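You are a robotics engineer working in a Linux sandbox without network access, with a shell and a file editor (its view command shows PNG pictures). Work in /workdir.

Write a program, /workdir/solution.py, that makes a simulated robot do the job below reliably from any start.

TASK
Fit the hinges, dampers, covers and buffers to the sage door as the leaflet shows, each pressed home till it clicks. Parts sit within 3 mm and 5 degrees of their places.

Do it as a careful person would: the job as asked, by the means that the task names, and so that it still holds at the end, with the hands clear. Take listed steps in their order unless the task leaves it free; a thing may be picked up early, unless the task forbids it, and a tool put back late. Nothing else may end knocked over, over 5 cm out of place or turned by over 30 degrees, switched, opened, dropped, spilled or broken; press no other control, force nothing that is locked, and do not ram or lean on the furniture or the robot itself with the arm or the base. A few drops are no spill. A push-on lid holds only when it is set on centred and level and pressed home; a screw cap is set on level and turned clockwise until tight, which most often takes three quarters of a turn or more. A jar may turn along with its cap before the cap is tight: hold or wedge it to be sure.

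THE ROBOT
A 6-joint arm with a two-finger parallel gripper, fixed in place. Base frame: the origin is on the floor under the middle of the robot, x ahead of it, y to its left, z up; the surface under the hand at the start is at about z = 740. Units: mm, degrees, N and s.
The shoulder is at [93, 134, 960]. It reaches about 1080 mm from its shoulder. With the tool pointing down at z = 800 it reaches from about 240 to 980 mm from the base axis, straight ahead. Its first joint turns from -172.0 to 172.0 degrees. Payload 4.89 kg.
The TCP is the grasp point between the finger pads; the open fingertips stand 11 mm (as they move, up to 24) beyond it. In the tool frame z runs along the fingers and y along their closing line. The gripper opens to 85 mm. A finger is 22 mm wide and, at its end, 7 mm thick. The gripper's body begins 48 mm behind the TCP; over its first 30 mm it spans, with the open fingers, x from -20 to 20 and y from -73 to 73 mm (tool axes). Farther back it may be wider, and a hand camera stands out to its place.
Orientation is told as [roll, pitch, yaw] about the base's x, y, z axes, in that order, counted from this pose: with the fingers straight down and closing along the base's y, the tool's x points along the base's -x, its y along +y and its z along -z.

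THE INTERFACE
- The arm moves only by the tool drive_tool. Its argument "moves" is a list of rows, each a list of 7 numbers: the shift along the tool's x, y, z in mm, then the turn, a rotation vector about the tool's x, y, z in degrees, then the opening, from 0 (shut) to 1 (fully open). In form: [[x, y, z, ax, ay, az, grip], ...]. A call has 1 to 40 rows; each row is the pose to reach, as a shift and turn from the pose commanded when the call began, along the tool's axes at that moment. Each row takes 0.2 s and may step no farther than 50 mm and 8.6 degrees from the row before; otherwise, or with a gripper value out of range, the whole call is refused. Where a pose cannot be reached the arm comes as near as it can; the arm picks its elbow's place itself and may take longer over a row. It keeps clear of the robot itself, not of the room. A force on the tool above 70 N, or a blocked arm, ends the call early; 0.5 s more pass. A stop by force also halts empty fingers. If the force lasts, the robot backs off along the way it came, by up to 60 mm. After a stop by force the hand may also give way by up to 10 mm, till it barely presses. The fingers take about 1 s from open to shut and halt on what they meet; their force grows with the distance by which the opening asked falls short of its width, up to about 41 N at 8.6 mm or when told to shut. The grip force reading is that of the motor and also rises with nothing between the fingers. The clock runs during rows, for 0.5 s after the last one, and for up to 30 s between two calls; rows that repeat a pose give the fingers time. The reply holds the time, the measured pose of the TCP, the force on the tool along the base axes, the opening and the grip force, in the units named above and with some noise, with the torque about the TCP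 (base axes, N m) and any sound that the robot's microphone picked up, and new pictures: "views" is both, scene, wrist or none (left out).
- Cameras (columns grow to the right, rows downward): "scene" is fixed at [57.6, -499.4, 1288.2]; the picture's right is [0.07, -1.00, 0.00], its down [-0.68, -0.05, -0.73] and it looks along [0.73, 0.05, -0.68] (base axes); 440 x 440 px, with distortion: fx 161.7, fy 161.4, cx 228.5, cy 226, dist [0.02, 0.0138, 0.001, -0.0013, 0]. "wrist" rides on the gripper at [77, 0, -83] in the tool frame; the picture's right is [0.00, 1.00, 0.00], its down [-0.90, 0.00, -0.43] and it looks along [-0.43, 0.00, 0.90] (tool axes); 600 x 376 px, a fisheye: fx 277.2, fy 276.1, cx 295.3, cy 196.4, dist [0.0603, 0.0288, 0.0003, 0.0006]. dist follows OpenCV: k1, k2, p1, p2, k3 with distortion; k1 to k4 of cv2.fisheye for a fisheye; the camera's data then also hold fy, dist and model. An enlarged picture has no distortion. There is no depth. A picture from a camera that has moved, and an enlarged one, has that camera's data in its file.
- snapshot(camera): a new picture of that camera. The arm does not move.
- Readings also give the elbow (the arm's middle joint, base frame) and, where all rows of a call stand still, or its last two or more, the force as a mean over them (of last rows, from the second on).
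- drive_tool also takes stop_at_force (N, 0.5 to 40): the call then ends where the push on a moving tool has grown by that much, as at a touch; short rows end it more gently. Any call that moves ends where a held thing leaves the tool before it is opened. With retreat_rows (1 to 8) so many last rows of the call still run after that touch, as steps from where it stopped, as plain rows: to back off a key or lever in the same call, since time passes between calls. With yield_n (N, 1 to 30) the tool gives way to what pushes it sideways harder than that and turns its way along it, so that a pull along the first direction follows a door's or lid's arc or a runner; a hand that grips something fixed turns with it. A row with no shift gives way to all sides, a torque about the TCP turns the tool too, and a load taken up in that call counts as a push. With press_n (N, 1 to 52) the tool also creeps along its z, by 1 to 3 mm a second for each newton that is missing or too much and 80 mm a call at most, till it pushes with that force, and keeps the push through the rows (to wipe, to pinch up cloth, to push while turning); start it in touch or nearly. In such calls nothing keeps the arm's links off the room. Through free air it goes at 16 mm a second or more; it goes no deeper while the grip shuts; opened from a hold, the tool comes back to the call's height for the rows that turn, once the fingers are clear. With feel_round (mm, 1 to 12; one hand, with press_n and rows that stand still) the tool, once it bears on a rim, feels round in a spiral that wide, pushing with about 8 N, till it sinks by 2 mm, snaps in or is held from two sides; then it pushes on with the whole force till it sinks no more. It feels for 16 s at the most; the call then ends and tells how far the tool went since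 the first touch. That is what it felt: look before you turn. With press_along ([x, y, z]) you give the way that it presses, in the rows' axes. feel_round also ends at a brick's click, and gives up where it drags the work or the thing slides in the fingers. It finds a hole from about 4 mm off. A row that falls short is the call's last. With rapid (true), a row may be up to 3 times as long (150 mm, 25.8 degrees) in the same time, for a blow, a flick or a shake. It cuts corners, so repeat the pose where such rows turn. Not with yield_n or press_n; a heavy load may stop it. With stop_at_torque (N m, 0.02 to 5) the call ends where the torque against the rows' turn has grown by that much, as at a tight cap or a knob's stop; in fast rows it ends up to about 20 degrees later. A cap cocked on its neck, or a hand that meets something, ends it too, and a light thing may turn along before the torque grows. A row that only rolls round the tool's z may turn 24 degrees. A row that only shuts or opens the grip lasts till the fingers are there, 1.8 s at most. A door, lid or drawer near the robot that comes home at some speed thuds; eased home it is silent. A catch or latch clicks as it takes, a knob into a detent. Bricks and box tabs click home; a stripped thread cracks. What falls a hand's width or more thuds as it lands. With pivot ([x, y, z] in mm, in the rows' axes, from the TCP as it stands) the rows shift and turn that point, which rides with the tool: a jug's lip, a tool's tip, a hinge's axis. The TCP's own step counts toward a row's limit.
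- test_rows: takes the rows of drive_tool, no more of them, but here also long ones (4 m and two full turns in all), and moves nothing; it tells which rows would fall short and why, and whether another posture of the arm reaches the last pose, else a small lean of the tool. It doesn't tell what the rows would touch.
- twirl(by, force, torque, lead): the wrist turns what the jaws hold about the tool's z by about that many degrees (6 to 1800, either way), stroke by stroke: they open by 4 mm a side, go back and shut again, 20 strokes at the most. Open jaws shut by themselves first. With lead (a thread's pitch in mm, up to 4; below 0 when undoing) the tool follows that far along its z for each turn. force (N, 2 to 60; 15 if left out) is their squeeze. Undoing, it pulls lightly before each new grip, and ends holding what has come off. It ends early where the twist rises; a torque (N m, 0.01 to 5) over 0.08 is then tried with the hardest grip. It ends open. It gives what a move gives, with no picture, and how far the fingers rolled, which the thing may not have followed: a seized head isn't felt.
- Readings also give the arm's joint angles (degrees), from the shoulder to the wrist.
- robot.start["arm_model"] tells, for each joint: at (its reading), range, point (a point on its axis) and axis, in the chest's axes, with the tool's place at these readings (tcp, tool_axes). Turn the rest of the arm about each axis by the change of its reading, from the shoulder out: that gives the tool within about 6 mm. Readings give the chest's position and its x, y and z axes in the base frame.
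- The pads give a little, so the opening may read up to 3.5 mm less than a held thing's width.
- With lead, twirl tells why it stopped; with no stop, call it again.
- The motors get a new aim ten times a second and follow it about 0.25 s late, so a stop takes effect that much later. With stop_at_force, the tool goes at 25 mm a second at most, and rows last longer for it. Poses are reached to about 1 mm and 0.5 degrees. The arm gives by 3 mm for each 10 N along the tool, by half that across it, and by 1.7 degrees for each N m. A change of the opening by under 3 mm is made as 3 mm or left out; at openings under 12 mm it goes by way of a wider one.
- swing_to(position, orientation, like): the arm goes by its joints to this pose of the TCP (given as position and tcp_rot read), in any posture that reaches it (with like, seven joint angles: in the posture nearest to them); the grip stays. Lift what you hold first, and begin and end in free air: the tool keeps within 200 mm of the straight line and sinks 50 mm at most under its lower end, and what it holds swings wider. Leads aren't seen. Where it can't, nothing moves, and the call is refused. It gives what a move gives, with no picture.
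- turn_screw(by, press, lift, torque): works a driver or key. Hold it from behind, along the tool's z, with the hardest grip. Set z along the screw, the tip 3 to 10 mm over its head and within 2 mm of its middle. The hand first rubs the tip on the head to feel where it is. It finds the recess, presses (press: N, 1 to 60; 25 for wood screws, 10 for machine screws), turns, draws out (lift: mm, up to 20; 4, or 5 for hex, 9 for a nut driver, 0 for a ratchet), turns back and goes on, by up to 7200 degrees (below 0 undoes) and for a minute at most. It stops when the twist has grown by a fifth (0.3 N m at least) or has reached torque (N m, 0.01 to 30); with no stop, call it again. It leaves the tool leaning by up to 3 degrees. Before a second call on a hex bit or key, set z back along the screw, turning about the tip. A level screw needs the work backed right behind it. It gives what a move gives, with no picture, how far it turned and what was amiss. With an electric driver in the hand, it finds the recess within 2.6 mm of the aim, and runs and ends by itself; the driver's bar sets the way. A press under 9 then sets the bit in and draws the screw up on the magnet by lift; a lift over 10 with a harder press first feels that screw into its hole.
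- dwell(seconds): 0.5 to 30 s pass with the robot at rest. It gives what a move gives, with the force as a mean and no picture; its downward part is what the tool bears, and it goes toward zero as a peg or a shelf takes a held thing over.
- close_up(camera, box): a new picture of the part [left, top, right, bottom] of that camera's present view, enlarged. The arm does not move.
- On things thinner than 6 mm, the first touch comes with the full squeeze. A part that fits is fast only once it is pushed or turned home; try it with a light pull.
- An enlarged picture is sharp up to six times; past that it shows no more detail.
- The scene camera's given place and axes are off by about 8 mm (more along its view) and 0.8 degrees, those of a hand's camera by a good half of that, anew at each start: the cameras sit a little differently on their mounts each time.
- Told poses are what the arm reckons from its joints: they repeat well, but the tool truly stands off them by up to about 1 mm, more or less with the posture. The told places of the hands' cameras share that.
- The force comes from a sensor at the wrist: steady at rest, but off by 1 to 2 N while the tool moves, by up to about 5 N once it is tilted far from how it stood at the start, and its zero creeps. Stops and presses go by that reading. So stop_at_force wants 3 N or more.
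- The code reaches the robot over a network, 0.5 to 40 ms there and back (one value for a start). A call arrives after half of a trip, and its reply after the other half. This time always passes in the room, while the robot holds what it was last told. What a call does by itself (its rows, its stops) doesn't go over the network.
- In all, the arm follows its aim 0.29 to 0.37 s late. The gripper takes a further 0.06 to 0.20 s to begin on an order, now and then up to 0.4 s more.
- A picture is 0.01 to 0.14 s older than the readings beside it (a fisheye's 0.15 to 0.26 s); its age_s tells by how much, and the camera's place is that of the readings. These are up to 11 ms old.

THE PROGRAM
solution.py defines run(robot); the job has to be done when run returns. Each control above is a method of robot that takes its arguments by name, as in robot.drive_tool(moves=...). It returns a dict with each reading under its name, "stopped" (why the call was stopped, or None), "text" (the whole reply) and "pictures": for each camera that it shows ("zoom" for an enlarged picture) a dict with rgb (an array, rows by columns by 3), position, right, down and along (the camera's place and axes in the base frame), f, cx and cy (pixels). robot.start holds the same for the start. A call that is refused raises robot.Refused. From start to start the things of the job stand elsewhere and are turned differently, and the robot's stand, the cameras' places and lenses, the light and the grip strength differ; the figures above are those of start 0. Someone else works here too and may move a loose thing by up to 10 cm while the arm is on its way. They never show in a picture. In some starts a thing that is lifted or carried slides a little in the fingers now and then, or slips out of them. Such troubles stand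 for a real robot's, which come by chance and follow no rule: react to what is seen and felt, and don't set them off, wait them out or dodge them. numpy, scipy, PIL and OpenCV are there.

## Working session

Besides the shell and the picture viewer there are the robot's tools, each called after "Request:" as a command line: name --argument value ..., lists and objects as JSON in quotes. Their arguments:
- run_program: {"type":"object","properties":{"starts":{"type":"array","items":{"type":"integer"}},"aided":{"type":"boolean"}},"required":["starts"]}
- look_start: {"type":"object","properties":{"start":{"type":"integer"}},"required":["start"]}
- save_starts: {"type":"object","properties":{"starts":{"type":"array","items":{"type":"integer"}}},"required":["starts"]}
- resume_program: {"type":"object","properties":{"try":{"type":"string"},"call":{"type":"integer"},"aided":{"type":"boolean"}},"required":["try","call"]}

Start 0 reads:
t: 0.0
position: [561.4, 15.5, 1113.9]
tcp_rot: [0.2, -0.2, -0.5]
force: [0.0, 0.0, 0.0]
torque: [0.0, 0.0, 0.0]
gripper_width: 85.0
gripper_force: 0.1
joint angles: [-13.8, -1.2, 0.0, 95.4, 94.5, 89.8, -13.4]
elbow: [52.9, 9.1, 1385.0]
chest position: [0.1, -0.0, 960.0]
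chest axes: [[1.0, 0.0, 0.0], [0.0, 1.0, 0.0], [0.0, 0.0, 1.0]]
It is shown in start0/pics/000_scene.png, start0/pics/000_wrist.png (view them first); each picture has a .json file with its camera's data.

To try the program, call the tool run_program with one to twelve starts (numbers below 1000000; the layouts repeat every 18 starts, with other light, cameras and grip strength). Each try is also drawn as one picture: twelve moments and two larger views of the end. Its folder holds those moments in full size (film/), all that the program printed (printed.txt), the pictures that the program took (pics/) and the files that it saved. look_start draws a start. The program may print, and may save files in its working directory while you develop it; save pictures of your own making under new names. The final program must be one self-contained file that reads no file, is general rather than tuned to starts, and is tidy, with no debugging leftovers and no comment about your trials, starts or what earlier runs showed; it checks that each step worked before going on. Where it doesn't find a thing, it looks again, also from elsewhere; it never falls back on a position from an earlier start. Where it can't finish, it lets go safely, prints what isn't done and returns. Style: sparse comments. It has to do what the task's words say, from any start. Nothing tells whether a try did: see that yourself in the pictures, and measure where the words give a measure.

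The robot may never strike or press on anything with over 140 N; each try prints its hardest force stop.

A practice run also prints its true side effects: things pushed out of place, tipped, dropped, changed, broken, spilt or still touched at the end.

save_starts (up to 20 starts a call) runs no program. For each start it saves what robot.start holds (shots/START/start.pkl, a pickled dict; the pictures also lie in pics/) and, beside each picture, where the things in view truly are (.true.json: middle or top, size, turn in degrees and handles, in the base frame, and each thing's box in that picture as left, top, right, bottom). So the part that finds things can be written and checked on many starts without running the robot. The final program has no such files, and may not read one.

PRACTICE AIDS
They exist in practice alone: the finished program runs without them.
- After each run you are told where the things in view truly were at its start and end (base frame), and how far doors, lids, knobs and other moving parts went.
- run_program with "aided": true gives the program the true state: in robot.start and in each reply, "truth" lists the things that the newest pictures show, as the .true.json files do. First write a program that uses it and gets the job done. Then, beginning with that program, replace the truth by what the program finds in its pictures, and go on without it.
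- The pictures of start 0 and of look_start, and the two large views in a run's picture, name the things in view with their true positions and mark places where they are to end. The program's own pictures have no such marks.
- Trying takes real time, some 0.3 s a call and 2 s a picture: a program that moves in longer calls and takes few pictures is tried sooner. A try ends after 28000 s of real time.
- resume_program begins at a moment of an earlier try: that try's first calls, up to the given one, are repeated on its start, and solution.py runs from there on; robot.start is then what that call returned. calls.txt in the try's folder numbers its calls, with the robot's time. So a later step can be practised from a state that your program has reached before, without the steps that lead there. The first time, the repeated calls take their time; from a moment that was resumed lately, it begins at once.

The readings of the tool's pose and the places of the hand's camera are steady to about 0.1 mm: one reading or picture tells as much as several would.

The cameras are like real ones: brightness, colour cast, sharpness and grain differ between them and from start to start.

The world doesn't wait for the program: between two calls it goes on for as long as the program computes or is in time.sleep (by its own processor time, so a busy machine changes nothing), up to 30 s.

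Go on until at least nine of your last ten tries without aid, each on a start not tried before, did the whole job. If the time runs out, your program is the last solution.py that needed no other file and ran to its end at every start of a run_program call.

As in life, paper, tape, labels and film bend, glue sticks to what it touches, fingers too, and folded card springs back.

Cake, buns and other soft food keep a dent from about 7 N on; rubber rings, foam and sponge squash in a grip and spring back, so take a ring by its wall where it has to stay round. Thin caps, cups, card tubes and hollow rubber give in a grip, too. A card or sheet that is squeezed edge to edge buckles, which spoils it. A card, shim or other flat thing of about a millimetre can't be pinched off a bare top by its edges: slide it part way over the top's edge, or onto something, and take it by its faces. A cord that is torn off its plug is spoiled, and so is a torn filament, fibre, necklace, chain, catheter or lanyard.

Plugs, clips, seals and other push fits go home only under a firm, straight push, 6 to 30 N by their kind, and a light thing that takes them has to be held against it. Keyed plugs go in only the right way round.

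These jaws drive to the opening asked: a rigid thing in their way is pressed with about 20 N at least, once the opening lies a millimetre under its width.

```bash
cd /workdir; ls -laR . | head -50; cat start0/pics/*.json; nproc; free -g; python3 -c "import cv2, scipy, numpy; print(cv2.__version__, scipy.__version__, numpy.__version__)"
```

```text
.:
total 16
drwxr-xr-x  4 agent agent 4096 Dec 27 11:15 .
drwxr-xr-x 22 root  root  4096 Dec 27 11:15 ..
drwxr-xr-x  2 agent agent 4096 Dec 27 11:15 pics
drwxr-xr-x  3 agent agent 4096 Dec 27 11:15 start0

./pics:
total 8
drwxr-xr-x 2 agent agent 4096 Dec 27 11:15 .
drwxr-xr-x 4 agent agent 4096 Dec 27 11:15 ..

./start0:
total 12
drwxr-xr-x 3 agent agent 4096 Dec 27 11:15 .
drwxr-xr-x 4 agent agent 4096 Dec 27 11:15 ..
drwxr-xr-x 2 agent agent 4096 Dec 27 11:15 pics

./start0/pics:
total 560
drwxr-xr-x 2 agent agent   4096 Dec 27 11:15 .
drwxr-xr-x 3 agent agent   4096 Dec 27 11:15 ..
-rw-r--r-- 1 agent agent    271 Jan  1  1970 000_scene.json
-rw-r--r-- 1 agent agent 277037 Jan  1  1970 000_scene.png
-rw-r--r-- 1 agent agent    268 Jan  1  1970 000_wrist.json
-rw-r--r-- 1 agent agent 277376 Jan  1  1970 000_wrist.png
{"position": [57.6, -499.4, 1288.2], "right": [0.0708, -0.9975, 0.0], "down": [-0.6809, -0.0483, -0.7308], "along": [0.7289, 0.0517, -0.6826], "f": 161.7, "cx": 228.5, "cy": 226.0, "fy": 161.4, "dist": [0.02, 0.0138, 0.001, -0.0013, 0], "model": "radial", "age_s": 0.017}{"position": [484.3, 15.7, 1197.1], "right": [0.0083, 1.0, 0.0028], "down": [0.9004, -0.0087, 0.4349], "along": [0.4349, -0.0011, -0.9004], "f": 277.2, "cx": 295.3, "cy": 196.4, "fy": 276.1, "dist": [0.0603, 0.0288, 0.0003, 0.0006], "model": "fisheye", "age_s": 0.241}2
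               total        used        free      shared  buff/cache   available
Mem:               3           0           3           0           0           3
Swap:              0           0           0
4.12.0 1.16.1 2.3.5
```

View /workdir/start0/pics/000_scene.png

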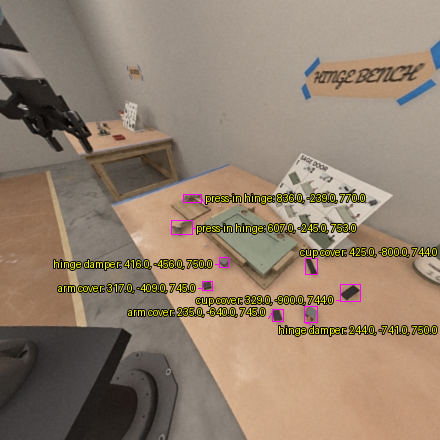

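View /workdir/start0/pics/000_wrist.png

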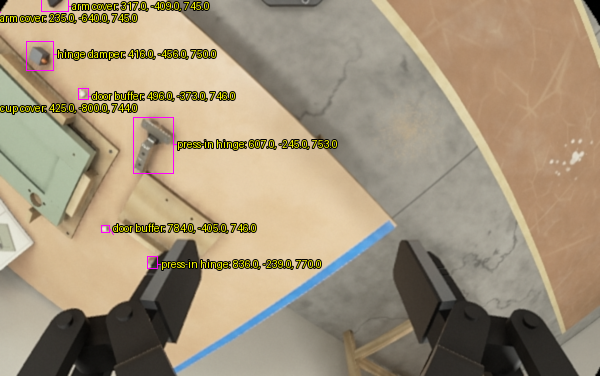

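Request:
save_starts --starts '[0,1,2,3,4,5,6,7,8,9,10,11,12,13,14,15,16,17]'

```text
shots/0: start.pkl, pics/000_scene.true.json, pics/000_wrist.true.json
shots/1: start.pkl, pics/000_scene.true.json, pics/000_wrist.true.json
shots/2: start.pkl, pics/000_scene.true.json, pics/000_wrist.true.json
shots/3: start.pkl, pics/000_scene.true.json, pics/000_wrist.true.json
shots/4: start.pkl, pics/000_scene.true.json, pics/000_wrist.true.json
shots/5: start.pkl, pics/000_scene.true.json, pics/000_wrist.true.json
shots/6: start.pkl, pics/000_scene.true.json, pics/000_wrist.true.json
shots/7: start.pkl, pics/000_scene.true.json, pics/000_wrist.true.json
shots/8: start.pkl, pics/000_scene.true.json, pics/000_wrist.true.json
shots/9: start.pkl, pics/000_scene.true.json, pics/000_wrist.true.json
shots/10: start.pkl, pics/000_scene.true.json, pics/000_wrist.true.json
shots/11: start.pkl, pics/000_scene.true.json, pics/000_wrist.true.json
shots/12: start.pkl, pics/000_scene.true.json, pics/000_wrist.true.json
shots/13: start.pkl, pics/000_scene.true.json, pics/000_wrist.true.json
shots/14: start.pkl, pics/000_scene.true.json, pics/000_wrist.true.json
shots/15: start.pkl, pics/000_scene.true.json, pics/000_wrist.true.json
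shots/16: start.pkl, pics/000_scene.true.json, pics/000_wrist.true.json
shots/17: start.pkl, pics/000_scene.true.json, pics/000_wrist.true.json
```

Request:
look_start --start 1

```text
t: 0.0
position: [128.6, 443.1, 1069.7]
tcp_rot: [0.0, 0.0, 0.0]
force: [0.0, 0.0, 0.0]
torque: [0.0, 0.0, 0.0]
gripper_width: 85.2
gripper_force: 0.2
joint angles: [63.8, -7.9, 0.0, 108.1, 100.2, 90.0, 63.8]
elbow: [28.2, -49.1, 1381.0]
chest position: [0.1, 0.1, 959.8]
chest axes: [[1.0, 0.0, 0.0], [0.0, 1.0, 0.0], [0.0, 0.0, 1.0]]
pictures: runs/002_start1/pics/000_scene.png, runs/002_start1/pics/000_wrist.png
```

```bash
cd /workdir; ls -R shots/0 runs; cat shots/0/pics/000_scene.true.json; echo; cat shots/0/pics/000_wrist.true.json; python3 -c "
import pickle
d=pickle.load(open('shots/0/start.pkl','rb'))
for k,v in d.items():
    if k!='pictures': print(k, v)
for k,v in d['pictures'].items():
    print(k,{a:(b if a!='rgb' else b.shape) for a,b in v.items()})
"
```

```text
runs:
002_start1

runs/002_start1:
pics

runs/002_start1/pics:
000_scene.json
000_scene.png
000_wrist.json
000_wrist.png

shots/0:
pics
start.pkl

shots/0/pics:
000_scene.json
000_scene.png
000_scene.true.json
000_wrist.json
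000_wrist.png
000_wrist.true.json
{"time_s": 0.0, "things": [{"name": "press-in hinge", "centre": [836.0, -239.0, 770.0], "size": [62.0, 99.0, 36.0], "yaw": -173.0, "tilt": 0, "foot_top_z": [752.0, 788.0], "box": [183, 194, 201, 202]}, {"name": "press-in hinge", "centre": [607.0, -245.0, 753.0], "size": [62.0, 99.0, 36.0], "yaw": -128.0, "tilt": 17, "foot_top_z": [721.0, 785.0], "box": [171, 220, 192, 234]}, {"name": "cup cover", "centre": [425.0, -800.0, 744.0], "size": [68.0, 23.0, 8.0], "yaw": 3.0, "tilt": 0, "foot_top_z": [740.0, 748.0], "box": [305, 258, 317, 274]}, {"name": "cup cover", "centre": [329.0, -900.0, 744.0], "size": [68.0, 23.0, 8.0], "yaw": -58.0, "tilt": 0, "foot_top_z": [740.0, 748.0], "box": [340, 284, 360, 301]}, {"name": "hinge damper", "centre": [416.0, -456.0, 750.0], "size": [24.0, 38.0, 21.0], "yaw": 142.0, "tilt": 0, "foot_top_z": [740.0, 761.0], "box": [219, 257, 228, 267]}, {"name": "hinge damper", "centre": [244.0, -741.0, 750.0], "size": [24.0, 38.0, 21.0], "yaw": -126.0, "tilt": 0, "foot_top_z": [740.0, 761.0], "box": [304, 306, 317, 322]}, {"name": "arm cover", "centre": [317.0, -409.0, 745.0], "size": [24.0, 28.0, 11.0], "yaw": -160.0, "tilt": 0, "foot_top_z": [740.0, 751.0], "box": [202, 281, 212, 290]}, {"name": "arm cover", "centre": [235.0, -640.0, 745.0], "size": [24.0, 28.0, 11.0], "yaw": 102.0, "tilt": 0, "foot_top_z": [740.0, 751.0], "box": [272, 309, 283, 321]}, {"name": "door buffer", "centre": [496.0, -373.0, 746.0], "size": [12.0, 12.0, 16.0], "yaw": 26.0, "tilt": 91, "foot_top_z": [740.0, 753.0]}, {"name": "door buffer", "centre": [784.0, -405.0, 746.0], "size": [12.0, 12.0, 16.0], "yaw": 91.0, "tilt": 91, "foot_top_z": [740.0, 753.0]}]}
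{"time_s": 0.0, "things": [{"name": "press-in hinge", "centre": [836.0, -239.0, 770.0], "size": [62.0, 99.0, 36.0], "yaw": -173.0, "tilt": 0, "foot_top_z": [752.0, 788.0], "box": [147, 256, 157, 268]}, {"name": "press-in hinge", "centre": [607.0, -245.0, 753.0], "size": [62.0, 99.0, 36.0], "yaw": -128.0, "tilt": 17, "foot_top_z": [721.0, 785.0], "box": [133, 117, 173, 173]}, {"name": "cup cover", "centre": [425.0, -800.0, 744.0], "size": [68.0, 23.0, 8.0], "yaw": 3.0, "tilt": 0, "foot_top_z": [740.0, 748.0], "box": [-53, 82, -43, 105]}, {"name": "cup cover", "centre": [329.0, -900.0, 744.0], "size": [68.0, 23.0, 8.0], "yaw": -58.0, "tilt": 0, "foot_top_z": [740.0, 748.0]}, {"name": "hinge damper", "centre": [416.0, -456.0, 750.0], "size": [24.0, 38.0, 21.0], "yaw": 142.0, "tilt": 0, "foot_top_z": [740.0, 761.0], "box": [26, 41, 53, 70]}, {"name": "hinge damper", "centre": [244.0, -741.0, 750.0], "size": [24.0, 38.0, 21.0], "yaw": -126.0, "tilt": 0, "foot_top_z": [740.0, 761.0]}, {"name": "arm cover", "centre": [317.0, -409.0, 745.0], "size": [24.0, 28.0, 11.0], "yaw": -160.0, "tilt": 0, "foot_top_z": [740.0, 751.0], "box": [41, -16, 68, 11]}, {"name": "arm cover", "centre": [235.0, -640.0, 745.0], "size": [24.0, 28.0, 11.0], "yaw": 102.0, "tilt": 0, "foot_top_z": [740.0, 751.0], "box": [-26, -16, -20, -8]}, {"name": "door buffer", "centre": [496.0, -373.0, 746.0], "size": [12.0, 12.0, 16.0], "yaw": 26.0, "tilt": 91, "foot_top_z": [740.0, 753.0], "box": [78, 88, 88, 99]}, {"name": "door buffer", "centre": [784.0, -405.0, 746.0], "size": [12.0, 12.0, 16.0], "yaw": 91.0, "tilt": 91, "foot_top_z": [740.0, 753.0], "box": [101, 225, 109, 232]}]}stopped None
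text t: 0.0
position: [561.4, 15.5, 1113.9]
tcp_rot: [0.2, -0.2, -0.5]
force: [0.0, 0.0, 0.0]
torque: [0.0, 0.0, 0.0]
gripper_width: 85.0
gripper_force: 0.1
joint angles: [-13.8, -1.2, 0.0, 95.4, 94.5, 89.8, -13.4]
elbow: [52.9, 9.1, 1385.0]
chest position: [0.1, -0.0, 960.0]
chest axes: [[1.0, 0.0, 0.0], [0.0, 1.0, 0.0], [0.0, 0.0, 1.0]]
t 0.0
position [561.4, 15.5, 1113.9]
tcp_rot [0.2, -0.2, -0.5]
force [0.0, 0.0, 0.0]
torque [0.0, 0.0, 0.0]
gripper_width 85.0
gripper_force 0.1
joint angles [-13.8, -1.2, 0.0, 95.4, 94.5, 89.8, -13.4]
elbow [52.9, 9.1, 1385.0]
chest position [0.1, -0.0, 960.0]
chest axes [[1.0, 0.0, 0.0], [0.0, 1.0, 0.0], [0.0, 0.0, 1.0]]
arm_model {'at': [-13.83, -1.15, 0.0, 95.44, 94.46, 89.76, -13.38], 'range': [[-170.0, 170.0], [-95.0, 112.0], [0.0, 0.0], [2.0, 164.0], [-66.0, 273.0], [-170.0, 170.0], [-175.0, 175.0]], 'point': [[60.0, 0.0, 0.0], [93.0, 134.0, 0.0], [93.0, 134.0, 0.0], [53.4, 8.8, 424.9], [433.0, -84.6, 395.6], [463.3, 38.7, 395.6], [560.8, 15.2, 295.9]], 'axis': [[0.0, 0.0, 1.0], [0.239, 0.971, 0.0], [0.0, 0.0, 0.0], [0.239, 0.971, 0.0], [-0.239, -0.971, 0.0], [-0.971, 0.239, -0.0031], [0.004, 0.0034, -1.0]], 'slides': [False, False, False, False, False, False, False], 'tcp': [561.4, 15.6, 153.9], 'tool_axes': [[-1.0, 0.0079, -0.004], [0.0079, 1.0, 0.0034], [0.004, 0.0034, -1.0]]}
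scene {'position': array([  57.6, -499.4, 1288.2]), 'right': array([ 0.0708, -0.9975,  0.    ]), 'down': array([-0.6809, -0.0483, -0.7308]), 'along': array([ 0.7289,  0.0517, -0.6826]), 'f': 161.7, 'cx': 228.5, 'cy': 226.0, 'fy': 161.4, 'dist': array([ 0.02  ,  0.0138,  0.001 , -0.0013,  0.    ]), 'model': 'radial', 'age_s': 0.017, 'rgb': (440, 440, 3)}
wrist {'position': array([ 484.3,   15.7, 1197.1]), 'right': array([0.0083, 1.    , 0.0028]), 'down': array([ 0.9004, -0.0087,  0.4349]), 'along': array([ 0.4349, -0.0011, -0.9004]), 'f': 277.2, 'cx': 295.3, 'cy': 196.4, 'fy': 276.1, 'dist': array([0.0603, 0.0288, 0.0003, 0.0006]), 'model': 'fisheye', 'age_s': 0.241, 'rgb': (376, 600, 3)}
```

View /workdir/runs/002_start1/pics/000_scene.png

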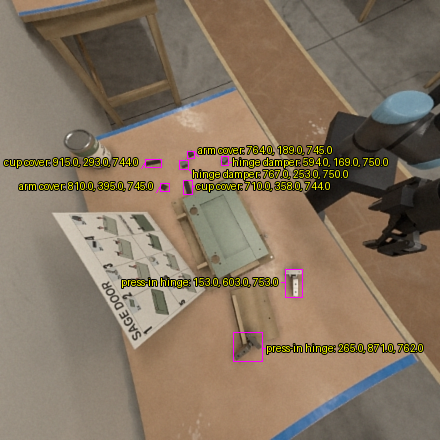

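View /workdir/runs/002_start1/pics/000_wrist.png

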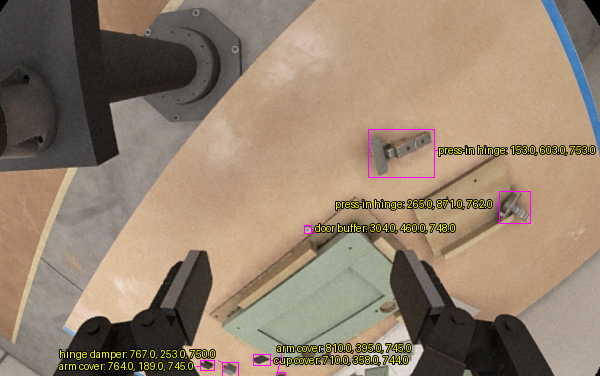

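```bash
cd /workdir; mkdir -p view; cat > mont.py <<'E'
import pickle, numpy as np, cv2, json
S=[pickle.load(open(f'shots/{i}/start.pkl','rb')) for i in range(18)]
for i,d in enumerate(S):
    p=d['pictures']['scene']; w=d['pictures']['wrist']
    print(i,d['position'],d['tcp_rot'],'scene',p['position'],p['along'],p['f'],p['rgb'].shape,'wrist',w['f'],w['rgb'].shape, d['chest position'], d['chest axes'])
for k in range(2):
    ims=[]
    for i in range(9*k,9*k+9):
        im=S[i]['pictures']['scene']['rgb'][...,::-1].copy()
        im=cv2.resize(im,(520,520))
        cv2.putText(im,str(i),(5,25),0,1,(0,0,255),2)
        ims.append(im)
    cv2.imwrite(f'view/sc{k}.png',np.vstack([np.hstack(ims[j*3:j*3+3]) for j in range(3)]))
ims=[]
for i in range(18):
    im=S[i]['pictures']['wrist']['rgb'][...,::-1].copy()
    im=cv2.resize(im,(480,300))
    cv2.putText(im,str(i),(5,25),0,1,(0,0,255),2)
    ims.append(im)
cv2.imwrite(f'view/wr.png',np.vstack([np.hstack(ims[j*3:j*3+3]) for j in range(6)]))
for i in range(18):
    t=json.load(open(f'shots/{i}/pics/000_scene.true.json'))
    print(i)
    for x in t['things']: print('   ',x['name'],x['centre'],x['size'],x['yaw'],x['tilt'],{k:v for k,v in x.items() if k not in('name','centre','size','yaw','tilt','box','foot_top_z')} or '')
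E
python3 mont.py
```

```text
0 [561.4, 15.5, 1113.9] [0.2, -0.2, -0.5] scene [  57.6 -499.4 1288.2] [ 0.7289  0.0517 -0.6826] 161.7 (440, 440, 3) wrist 277.2 (376, 600, 3) [0.1, -0.0, 960.0] [[1.0, 0.0, 0.0], [0.0, 1.0, 0.0], [0.0, 0.0, 1.0]]
1 [128.6, 443.1, 1069.7] [0.0, 0.0, 0.0] scene [ 400.9  647.5 1445.3] [ 0.0844 -0.2366 -0.9679] 167.9 (440, 440, 3) wrist 277.2 (376, 600, 3) [0.1, 0.1, 959.8] [[1.0, 0.0, 0.0], [0.0, 1.0, 0.0], [0.0, 0.0, 1.0]]
2 [343.0, 377.6, 1060.3] [0.0, 0.0, 0.0] scene [ 402.5  496.1 1446. ] [ 0.2429 -0.3699 -0.8968] 183.6 (440, 440, 3) wrist 277.2 (376, 600, 3) [-0.0, 0.1, 959.8] [[1.0, 0.0, 0.0], [0.0, 1.0, 0.0], [0.0, 0.0, 1.0]]
3 [506.5, -279.1, 1016.3] [0.0, 0.0, 0.0] scene [ 225.5  645.8 1447.4] [ 0.5206 -0.3956 -0.7566] 180.1 (440, 440, 3) wrist 277.2 (376, 600, 3) [-0.1, 0.1, 960.0] [[1.0, 0.0, 0.0], [0.0, 1.0, 0.0], [0.0, 0.0, 1.0]]
4 [603.3, -100.3, 1013.3] [0.0, 0.0, 0.0] scene [ 225.2  496.9 1446.9] [ 0.4983 -0.2917 -0.8165] 199.0 (440, 440, 3) wrist 277.2 (376, 600, 3) [0.2, -0.2, 960.0] [[1.0, 0.0004, 0.0], [-0.0004, 1.0, 0.0], [0.0, 0.0, 1.0]]
5 [431.2, -159.3, 1090.8] [0.0, 0.0, 0.1] scene [ 404.7 -642.1 1290.2] [ 0.4476  0.749  -0.4885] 220.8 (440, 440, 3) wrist 277.2 (376, 600, 3) [-0.0, -0.1, 960.0] [[1.0, 0.0004, 0.0], [-0.0004, 1.0, 0.0], [0.0, 0.0, 1.0]]
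6 [630.5, -34.4, 1069.4] [0.0, 0.0, 0.0] scene [  58.   645.5 1450.5] [ 0.7706 -0.4312 -0.4693] 161.1 (440, 440, 3) wrist 277.2 (376, 600, 3) [0.1, -0.1, 960.0] [[1.0, 0.0004, 0.0], [-0.0004, 1.0, 0.0], [0.0, 0.0, 1.0]]
7 [414.7, -364.5, 1030.5] [0.0, 0.0, 0.1] scene [  57.7 -495.9 1289.7] [ 0.7381  0.3904 -0.5503] 171.0 (440, 440, 3) wrist 277.2 (376, 600, 3) [0.0, -0.1, 960.1] [[1.0, 0.0004, 0.0], [-0.0004, 1.0, 0.0], [0.0, 0.0, 1.0]]
8 [574.6, -20.5, 1050.4] [0.0, 0.0, 0.0] scene [  56.   498.7 1447. ] [ 0.5736 -0.1202 -0.8103] 170.8 (440, 440, 3) wrist 277.2 (376, 600, 3) [0.1, 0.0, 960.1] [[1.0, 0.0, 0.0], [0.0, 1.0, 0.0], [0.0, 0.0, 1.0]]
9 [551.3, 118.8, 1012.8] [0.0, 0.1, -0.1] scene [ 226.   644.  1289.2] [ 0.5801 -0.5673 -0.5846] 210.2 (440, 440, 3) wrist 277.2 (376, 600, 3) [0.0, -0.1, 959.9] [[1.0, 0.0004, 0.0], [-0.0004, 1.0, 0.0], [0.0, 0.0, 1.0]]
10 [558.6, 188.8, 1089.2] [0.0, 0.0, -0.1] scene [  56.5 -496.  1448.2] [ 0.6153  0.3859 -0.6874] 202.0 (440, 440, 3) wrist 277.2 (376, 600, 3) [0.1, -0.2, 960.0] [[1.0, 0.0, 0.0], [0.0, 1.0, 0.0], [0.0, 0.0, 1.0]]
11 [169.5, 493.9, 1111.8] [0.0, 0.0, -0.1] scene [ 224.1 -492.1 1290. ] [ 0.3956  0.7552 -0.5226] 167.1 (440, 440, 3) wrist 277.2 (376, 600, 3) [0.0, -0.2, 959.9] [[1.0, 0.0, 0.0], [0.0, 1.0, 0.0], [0.0, 0.0, 1.0]]
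12 [419.8, -408.8, 1094.4] [0.0, -0.1, 0.0] scene [ 404.3  493.9 1288. ] [ 0.4114 -0.5778 -0.7049] 161.2 (440, 440, 3) wrist 277.2 (376, 600, 3) [0.1, -0.0, 960.1] [[1.0, 0.0004, 0.0], [-0.0004, 1.0, 0.0], [0.0, 0.0, 1.0]]
13 [372.1, 235.5, 1065.1] [0.0, 0.0, 0.0] scene [ 402.9 -640.9 1290.9] [ 0.276   0.8596 -0.4301] 162.9 (440, 440, 3) wrist 277.2 (376, 600, 3) [0.2, -0.0, 960.2] [[1.0, 0.0, 0.0], [0.0, 1.0, 0.0], [0.0, 0.0, 1.0]]
14 [534.4, -208.8, 1076.5] [0.0, 0.0, 0.1] scene [ 225.6  495.4 1447.8] [ 0.5339 -0.4347 -0.7253] 211.0 (440, 440, 3) wrist 277.2 (376, 600, 3) [-0.1, 0.1, 960.1] [[1.0, 0.0004, 0.0], [-0.0004, 1.0, 0.0], [0.0, 0.0, 1.0]]
15 [559.5, -30.9, 1075.2] [0.0, -0.1, 0.0] scene [ 226.2  644.2 1449.2] [ 0.5901 -0.5531 -0.5881] 197.2 (440, 440, 3) wrist 277.2 (376, 600, 3) [-0.0, 0.1, 959.9] [[1.0, 0.0, 0.0], [0.0, 1.0, 0.0], [0.0, 0.0, 1.0]]
16 [502.8, -302.1, 1105.7] [0.0, 0.0, 0.0] scene [ 225.9  644.2 1448.9] [ 0.5566 -0.5549 -0.6182] 190.2 (440, 440, 3) wrist 277.2 (376, 600, 3) [0.1, -0.1, 960.0] [[1.0, 0.0004, 0.0], [-0.0004, 1.0, 0.0], [0.0, 0.0, 1.0]]
17 [384.9, -390.9, 1061.8] [0.0, 0.0, 0.1] scene [ 402.2  643.  1448. ] [ 0.2094 -0.6726 -0.7098] 183.8 (440, 440, 3) wrist 277.2 (376, 600, 3) [0.0, -0.1, 960.1] [[1.0, 0.0004, 0.0], [-0.0004, 1.0, 0.0], [0.0, 0.0, 1.0]]
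0
    press-in hinge [836.0, -239.0, 770.0] [62.0, 99.0, 36.0] -173.0 0 
    press-in hinge [607.0, -245.0, 753.0] [62.0, 99.0, 36.0] -128.0 17 
    cup cover [425.0, -800.0, 744.0] [68.0, 23.0, 8.0] 3.0 0 
    cup cover [329.0, -900.0, 744.0] [68.0, 23.0, 8.0] -58.0 0 
    hinge damper [416.0, -456.0, 750.0] [24.0, 38.0, 21.0] 142.0 0 
    hinge damper [244.0, -741.0, 750.0] [24.0, 38.0, 21.0] -126.0 0 
    arm cover [317.0, -409.0, 745.0] [24.0, 28.0, 11.0] -160.0 0 
    arm cover [235.0, -640.0, 745.0] [24.0, 28.0, 11.0] 102.0 0 
    door buffer [496.0, -373.0, 746.0] [12.0, 12.0, 16.0] 26.0 91 
    door buffer [784.0, -405.0, 746.0] [12.0, 12.0, 16.0] 91.0 91 
1
    press-in hinge [265.0, 871.0, 762.0] [62.0, 99.0, 36.0] -27.0 28 
    press-in hinge [153.0, 603.0, 753.0] [62.0, 99.0, 36.0] 20.0 17 
    cup cover [710.0, 358.0, 744.0] [68.0, 23.0, 8.0] -52.0 0 
    cup cover [915.0, 293.0, 744.0] [68.0, 23.0, 8.0] 34.0 0 
    hinge damper [594.0, 169.0, 750.0] [24.0, 38.0, 21.0] -23.0 0 
    hinge damper [767.0, 253.0, 750.0] [24.0, 38.0, 21.0] -44.0 0 
    arm cover [810.0, 395.0, 745.0] [24.0, 28.0, 11.0] -99.0 0 
    arm cover [764.0, 189.0, 745.0] [24.0, 28.0, 11.0] -42.0 0 
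    door buffer [304.0, 460.0, 748.0] [12.0, 12.0, 16.0] -134.0 180 
2
    press-in hinge [792.0, 553.0, 754.0] [62.0, 99.0, 36.0] -100.0 19 
    press-in hinge [867.0, 424.0, 753.0] [62.0, 99.0, 36.0] -28.0 17 
    cup cover [633.0, -303.0, 744.0] [68.0, 23.0, 8.0] -152.0 0 
    cup cover [853.0, -315.0, 744.0] [68.0, 23.0, 8.0] 23.0 0 
    hinge damper [540.0, -86.0, 750.0] [24.0, 38.0, 21.0] -179.0 0 
    hinge damper [788.0, -168.0, 750.0] [24.0, 38.0, 21.0] -38.0 0 
    arm cover [539.0, -161.0, 745.0] [24.0, 28.0, 11.0] -125.0 0 
    arm cover [621.0, -211.0, 745.0] [24.0, 28.0, 11.0] -6.0 0 
    door buffer [600.0, 396.0, 746.0] [12.0, 12.0, 16.0] -60.0 91 
    door buffer [640.0, 461.0, 746.0] [12.0, 12.0, 16.0] -139.0 91 
3
    press-in hinge [831.0, 642.0, 770.0] [62.0, 99.0, 36.0] -69.0 0 
    press-in hinge [748.0, 451.0, 755.0] [62.0, 99.0, 36.0] 84.0 18 
    cup cover [835.0, -155.0, 744.0] [68.0, 23.0, 8.0] -160.0 0 
    cup cover [730.0, -118.0, 744.0] [68.0, 23.0, 8.0] -6.0 0 
    hinge damper [503.0, -274.0, 750.0] [24.0, 38.0, 21.0] -81.0 0 
    hinge damper [638.0, -168.0, 750.0] [24.0, 38.0, 21.0] 15.0 0 
    arm cover [643.0, -233.0, 745.0] [24.0, 28.0, 11.0] -90.0 0 
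4
    press-in hinge [822.0, 578.0, 756.0] [62.0, 99.0, 36.0] -177.0 28 
    press-in hinge [516.0, 499.0, 753.0] [62.0, 99.0, 36.0] 54.0 17 
    cup cover [681.0, -190.0, 744.0] [68.0, 23.0, 8.0] -73.0 0 
    cup cover [612.0, -325.0, 744.0] [68.0, 23.0, 8.0] 1.0 0 
    hinge damper [427.0, 4.0, 750.0] [24.0, 38.0, 21.0] 111.0 0 
    hinge damper [841.0, -161.0, 750.0] [24.0, 38.0, 21.0] 41.0 0 
    arm cover [506.0, 76.0, 745.0] [24.0, 28.0, 11.0] 3.0 0 
    arm cover [754.0, -339.0, 745.0] [24.0, 28.0, 11.0] 144.0 0 
    door buffer [761.0, 402.0, 746.0] [12.0, 12.0, 16.0] 68.0 91 
    door buffer [493.0, 356.0, 746.0] [12.0, 12.0, 16.0] -169.0 91 
    bored sage door [685.0, 150.0, 776.0] [360.0, 220.0, 19.0] -90.0 0 
5
    press-in hinge [893.0, 456.0, 770.0] [62.0, 99.0, 36.0] 124.0 0 
    press-in hinge [615.0, 419.0, 753.0] [62.0, 99.0, 36.0] 6.0 17 
    cup cover [505.0, 7.0, 744.0] [68.0, 23.0, 8.0] 132.0 0 
    cup cover [566.0, -94.0, 744.0] [68.0, 23.0, 8.0] -127.0 0 
    hinge damper [813.0, -170.0, 750.0] [24.0, 38.0, 21.0] 0.0 0 
    hinge damper [815.0, -240.0, 750.0] [24.0, 38.0, 21.0] 141.0 0 
    arm cover [721.0, -133.0, 745.0] [24.0, 28.0, 11.0] 75.0 0 
    arm cover [669.0, -236.0, 745.0] [24.0, 28.0, 11.0] 53.0 0 
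    door buffer [708.0, 461.0, 746.0] [12.0, 12.0, 16.0] -109.0 91 
    door buffer [743.0, 607.0, 746.0] [12.0, 12.0, 16.0] 155.0 91 
6
    press-in hinge [818.0, 446.0, 765.0] [62.0, 99.0, 36.0] 114.0 11 
    press-in hinge [784.0, 600.0, 753.0] [62.0, 99.0, 36.0] -79.0 17 
    cup cover [646.0, -176.0, 744.0] [68.0, 23.0, 8.0] 139.0 0 
    cup cover [779.0, -183.0, 744.0] [68.0, 23.0, 8.0] -134.0 0 
    hinge damper [516.0, 33.0, 750.0] [24.0, 38.0, 21.0] 126.0 0 
    hinge damper [736.0, -253.0, 750.0] [24.0, 38.0, 21.0] 112.0 0 
    arm cover [554.0, -299.0, 745.0] [24.0, 28.0, 11.0] 58.0 0 
    arm cover [796.0, -260.0, 745.0] [24.0, 28.0, 11.0] -160.0 0 
    door buffer [623.0, 357.0, 746.0] [12.0, 12.0, 16.0] 105.0 91 
    door buffer [524.0, 218.0, 746.0] [12.0, 12.0, 16.0] 164.0 91 
    bored sage door [685.0, 100.0, 776.0] [360.0, 220.0, 19.0] -90.0 0 
7
    press-in hinge [714.0, 373.0, 759.0] [62.0, 99.0, 36.0] 115.0 24 
    press-in hinge [802.0, 456.0, 765.0] [62.0, 99.0, 36.0] 36.0 17 
    cup cover [659.0, -365.0, 744.0] [68.0, 23.0, 8.0] -140.0 0 
    cup cover [372.0, -150.0, 744.0] [68.0, 23.0, 8.0] -27.0 0 
    hinge damper [804.0, -171.0, 750.0] [24.0, 38.0, 21.0] -1.0 0 
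    hinge damper [513.0, -193.0, 750.0] [24.0, 38.0, 21.0] -172.0 0 
    arm cover [587.0, -138.0, 745.0] [24.0, 28.0, 11.0] 18.0 0 
    door buffer [505.0, 472.0, 746.0] [12.0, 12.0, 16.0] 109.0 91 
    door buffer [522.0, 252.0, 746.0] [12.0, 12.0, 16.0] 132.0 91 
8
    press-in hinge [351.0, 780.0, 765.0] [62.0, 99.0, 36.0] -135.0 20 
    press-in hinge [196.0, 948.0, 753.0] [62.0, 99.0, 36.0] -48.0 17 
    cup cover [508.0, 351.0, 744.0] [68.0, 23.0, 8.0] -168.0 0 
    cup cover [925.0, 543.0, 744.0] [68.0, 23.0, 8.0] -155.0 0 
    hinge damper [621.0, 222.0, 750.0] [24.0, 38.0, 21.0] -117.0 0 
    hinge damper [716.0, 410.0, 750.0] [24.0, 38.0, 21.0] 69.0 0 
    arm cover [677.0, 269.0, 745.0] [24.0, 28.0, 11.0] 115.0 0 
    arm cover [788.0, 230.0, 745.0] [24.0, 28.0, 11.0] -92.0 0 
    door buffer [345.0, 561.0, 748.0] [12.0, 12.0, 16.0] -135.0 180 
9
    press-in hinge [716.0, 533.0, 756.0] [62.0, 99.0, 36.0] -107.0 7 
    press-in hinge [855.0, 443.0, 770.0] [62.0, 99.0, 36.0] -86.0 0 
    cup cover [475.0, -29.0, 744.0] [68.0, 23.0, 8.0] 126.0 0 
    cup cover [880.0, -161.0, 744.0] [68.0, 23.0, 8.0] -143.0 0 
    hinge damper [609.0, -389.0, 750.0] [24.0, 38.0, 21.0] -17.0 0 
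    hinge damper [970.0, -236.0, 750.0] [24.0, 38.0, 21.0] -60.0 0 
    arm cover [663.0, -134.0, 745.0] [24.0, 28.0, 11.0] -114.0 0 
    arm cover [696.0, -254.0, 745.0] [24.0, 28.0, 11.0] 4.0 0 
    door buffer [521.0, 270.0, 746.0] [12.0, 12.0, 16.0] -20.0 91 
    bored sage door [735.0, 100.0, 776.0] [360.0, 220.0, 19.0] -90.0 0 
10
    press-in hinge [684.0, 344.0, 756.0] [62.0, 99.0, 36.0] -149.0 7 
    press-in hinge [553.0, 265.0, 753.0] [62.0, 99.0, 36.0] -32.0 17 
    cup cover [838.0, -403.0, 744.0] [68.0, 23.0, 8.0] 55.0 0 
    cup cover [548.0, -374.0, 744.0] [68.0, 23.0, 8.0] -15.0 0 
    hinge damper [467.0, -282.0, 750.0] [24.0, 38.0, 21.0] 96.0 0 
    hinge damper [671.0, -386.0, 750.0] [24.0, 38.0, 21.0] -75.0 0 
    arm cover [506.0, -176.0, 745.0] [24.0, 28.0, 11.0] 74.0 0 
    arm cover [702.0, -332.0, 745.0] [24.0, 28.0, 11.0] -21.0 0 
    door buffer [784.0, 198.0, 746.0] [12.0, 12.0, 16.0] 119.0 91 
    door buffer [430.0, 96.0, 746.0] [12.0, 12.0, 16.0] 158.0 91 
    hinge rest [680.0, 245.0, 756.0] [190.0, 140.0, 32.0] -90.0 0 
    bored sage door [685.0, -100.0, 776.0] [360.0, 220.0, 19.0] -90.0 0 
11
    press-in hinge [221.0, 756.0, 754.0] [62.0, 99.0, 36.0] -140.0 19 
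    press-in hinge [410.0, 871.0, 753.0] [62.0, 99.0, 36.0] -46.0 17 
    cup cover [537.0, 240.0, 744.0] [68.0, 23.0, 8.0] 28.0 0 
    cup cover [731.0, 241.0, 744.0] [68.0, 23.0, 8.0] -8.0 0 
    hinge damper [692.0, 308.0, 750.0] [24.0, 38.0, 21.0] 59.0 0 
    hinge damper [827.0, 452.0, 750.0] [24.0, 38.0, 21.0] 146.0 0 
    arm cover [893.0, 244.0, 745.0] [24.0, 28.0, 11.0] -138.0 0 
    arm cover [871.0, 407.0, 745.0] [24.0, 28.0, 11.0] 8.0 0 
    door buffer [113.0, 846.0, 746.0] [12.0, 12.0, 16.0] -105.0 91 
    door buffer [76.0, 872.0, 746.0] [12.0, 12.0, 16.0] -174.0 91 
12
    press-in hinge [633.0, 425.0, 753.0] [62.0, 99.0, 36.0] 6.0 17 
    press-in hinge [891.0, 332.0, 770.0] [62.0, 99.0, 36.0] -73.0 0 
    cup cover [997.0, -321.0, 744.0] [68.0, 23.0, 8.0] -53.0 0 
    cup cover [688.0, -196.0, 744.0] [68.0, 23.0, 8.0] 73.0 0 
    hinge damper [901.0, -271.0, 750.0] [24.0, 38.0, 21.0] 149.0 0 
    hinge damper [792.0, -218.0, 750.0] [24.0, 38.0, 21.0] 78.0 0 
    arm cover [746.0, -303.0, 745.0] [24.0, 28.0, 11.0] 68.0 0 
    arm cover [639.0, -349.0, 745.0] [24.0, 28.0, 11.0] 138.0 0 
    door buffer [694.0, 324.0, 746.0] [12.0, 12.0, 16.0] -92.0 91 
    door buffer [706.0, 553.0, 746.0] [12.0, 12.0, 16.0] -1.0 91 
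13
    press-in hinge [518.0, 374.0, 753.0] [62.0, 99.0, 36.0] 167.0 17 
    press-in hinge [530.0, 516.0, 753.0] [62.0, 99.0, 36.0] 36.0 17 
    cup cover [752.0, -355.0, 744.0] [68.0, 23.0, 8.0] -105.0 0 
    cup cover [850.0, -192.0, 744.0] [68.0, 23.0, 8.0] 66.0 0 
    hinge damper [812.0, -280.0, 750.0] [24.0, 38.0, 21.0] 154.0 0 
    hinge damper [424.0, -47.0, 750.0] [24.0, 38.0, 21.0] -21.0 0 
    arm cover [540.0, -248.0, 745.0] [24.0, 28.0, 11.0] -24.0 0 
    arm cover [523.0, -75.0, 745.0] [24.0, 28.0, 11.0] 165.0 0 
    bored sage door [685.0, 150.0, 776.0] [360.0, 220.0, 19.0] -90.0 0 
14
    press-in hinge [786.0, 567.0, 764.0] [62.0, 99.0, 36.0] 94.0 25 
    press-in hinge [846.0, 387.0, 770.0] [62.0, 99.0, 36.0] 77.0 17 
    cup cover [712.0, -215.0, 744.0] [68.0, 23.0, 8.0] 18.0 0 
    cup cover [574.0, -161.0, 744.0] [68.0, 23.0, 8.0] -17.0 0 
    hinge damper [590.0, -313.0, 750.0] [24.0, 38.0, 21.0] 84.0 0 
    hinge damper [915.0, -154.0, 750.0] [24.0, 38.0, 21.0] 58.0 0 
    arm cover [938.0, -206.0, 745.0] [24.0, 28.0, 11.0] -177.0 0 
    arm cover [507.0, 83.0, 745.0] [24.0, 28.0, 11.0] 64.0 0 
    door buffer [519.0, 479.0, 746.0] [12.0, 12.0, 16.0] -19.0 91 
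    door buffer [553.0, 218.0, 746.0] [12.0, 12.0, 16.0] 97.0 91 
15
    press-in hinge [677.0, 274.0, 762.0] [62.0, 99.0, 36.0] 127.0 28 
    press-in hinge [567.0, 303.0, 753.0] [62.0, 99.0, 36.0] -176.0 17 
    cup cover [807.0, -341.0, 744.0] [68.0, 23.0, 8.0] -6.0 0 
    cup cover [478.0, -206.0, 744.0] [68.0, 23.0, 8.0] 94.0 0 
    hinge damper [750.0, -272.0, 750.0] [24.0, 38.0, 21.0] 174.0 0 
    hinge damper [843.0, -437.0, 750.0] [24.0, 38.0, 21.0] 133.0 0 
    arm cover [625.0, -230.0, 745.0] [24.0, 28.0, 11.0] 170.0 0 
    arm cover [774.0, -481.0, 745.0] [24.0, 28.0, 11.0] -7.0 0 
    door buffer [940.0, 358.0, 746.0] [12.0, 12.0, 16.0] 37.0 91 
    door buffer [541.0, -67.0, 746.0] [12.0, 12.0, 16.0] -26.0 91 
    bored sage door [735.0, 0.0, 776.0] [360.0, 220.0, 19.0] -90.0 0 
16
    press-in hinge [601.0, 473.0, 753.0] [62.0, 99.0, 36.0] -147.0 17 
    press-in hinge [866.0, 493.0, 753.0] [62.0, 99.0, 36.0] -165.0 17 
    cup cover [628.0, -234.0, 744.0] [68.0, 23.0, 8.0] 91.0 0 
    cup cover [961.0, -110.0, 744.0] [68.0, 23.0, 8.0] -36.0 0 
    hinge damper [744.0, -200.0, 750.0] [24.0, 38.0, 21.0] -173.0 0 
    hinge damper [741.0, -257.0, 750.0] [24.0, 38.0, 21.0] -15.0 0 
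    arm cover [865.0, -107.0, 745.0] [24.0, 28.0, 11.0] 141.0 0 
    arm cover [665.0, -115.0, 745.0] [24.0, 28.0, 11.0] 167.0 0 
    door buffer [670.0, 650.0, 746.0] [12.0, 12.0, 16.0] -63.0 91 
    door buffer [560.0, 107.0, 746.0] [12.0, 12.0, 16.0] -146.0 91 
17
    press-in hinge [782.0, 410.0, 768.0] [62.0, 99.0, 36.0] 118.0 15 
    press-in hinge [559.0, 408.0, 753.0] [62.0, 99.0, 36.0] -83.0 17 
    cup cover [791.0, -423.0, 744.0] [68.0, 23.0, 8.0] -70.0 0 
    cup cover [537.0, -466.0, 744.0] [68.0, 23.0, 8.0] -68.0 0 
    hinge damper [835.0, -349.0, 750.0] [24.0, 38.0, 21.0] -157.0 0 
    hinge damper [703.0, -246.0, 750.0] [24.0, 38.0, 21.0] 20.0 0 
    arm cover [887.0, -262.0, 745.0] [24.0, 28.0, 11.0] 158.0 0 
    arm cover [615.0, -260.0, 745.0] [24.0, 28.0, 11.0] -175.0 0 
    door buffer [636.0, 448.0, 746.0] [12.0, 12.0, 16.0] 99.0 91 
```

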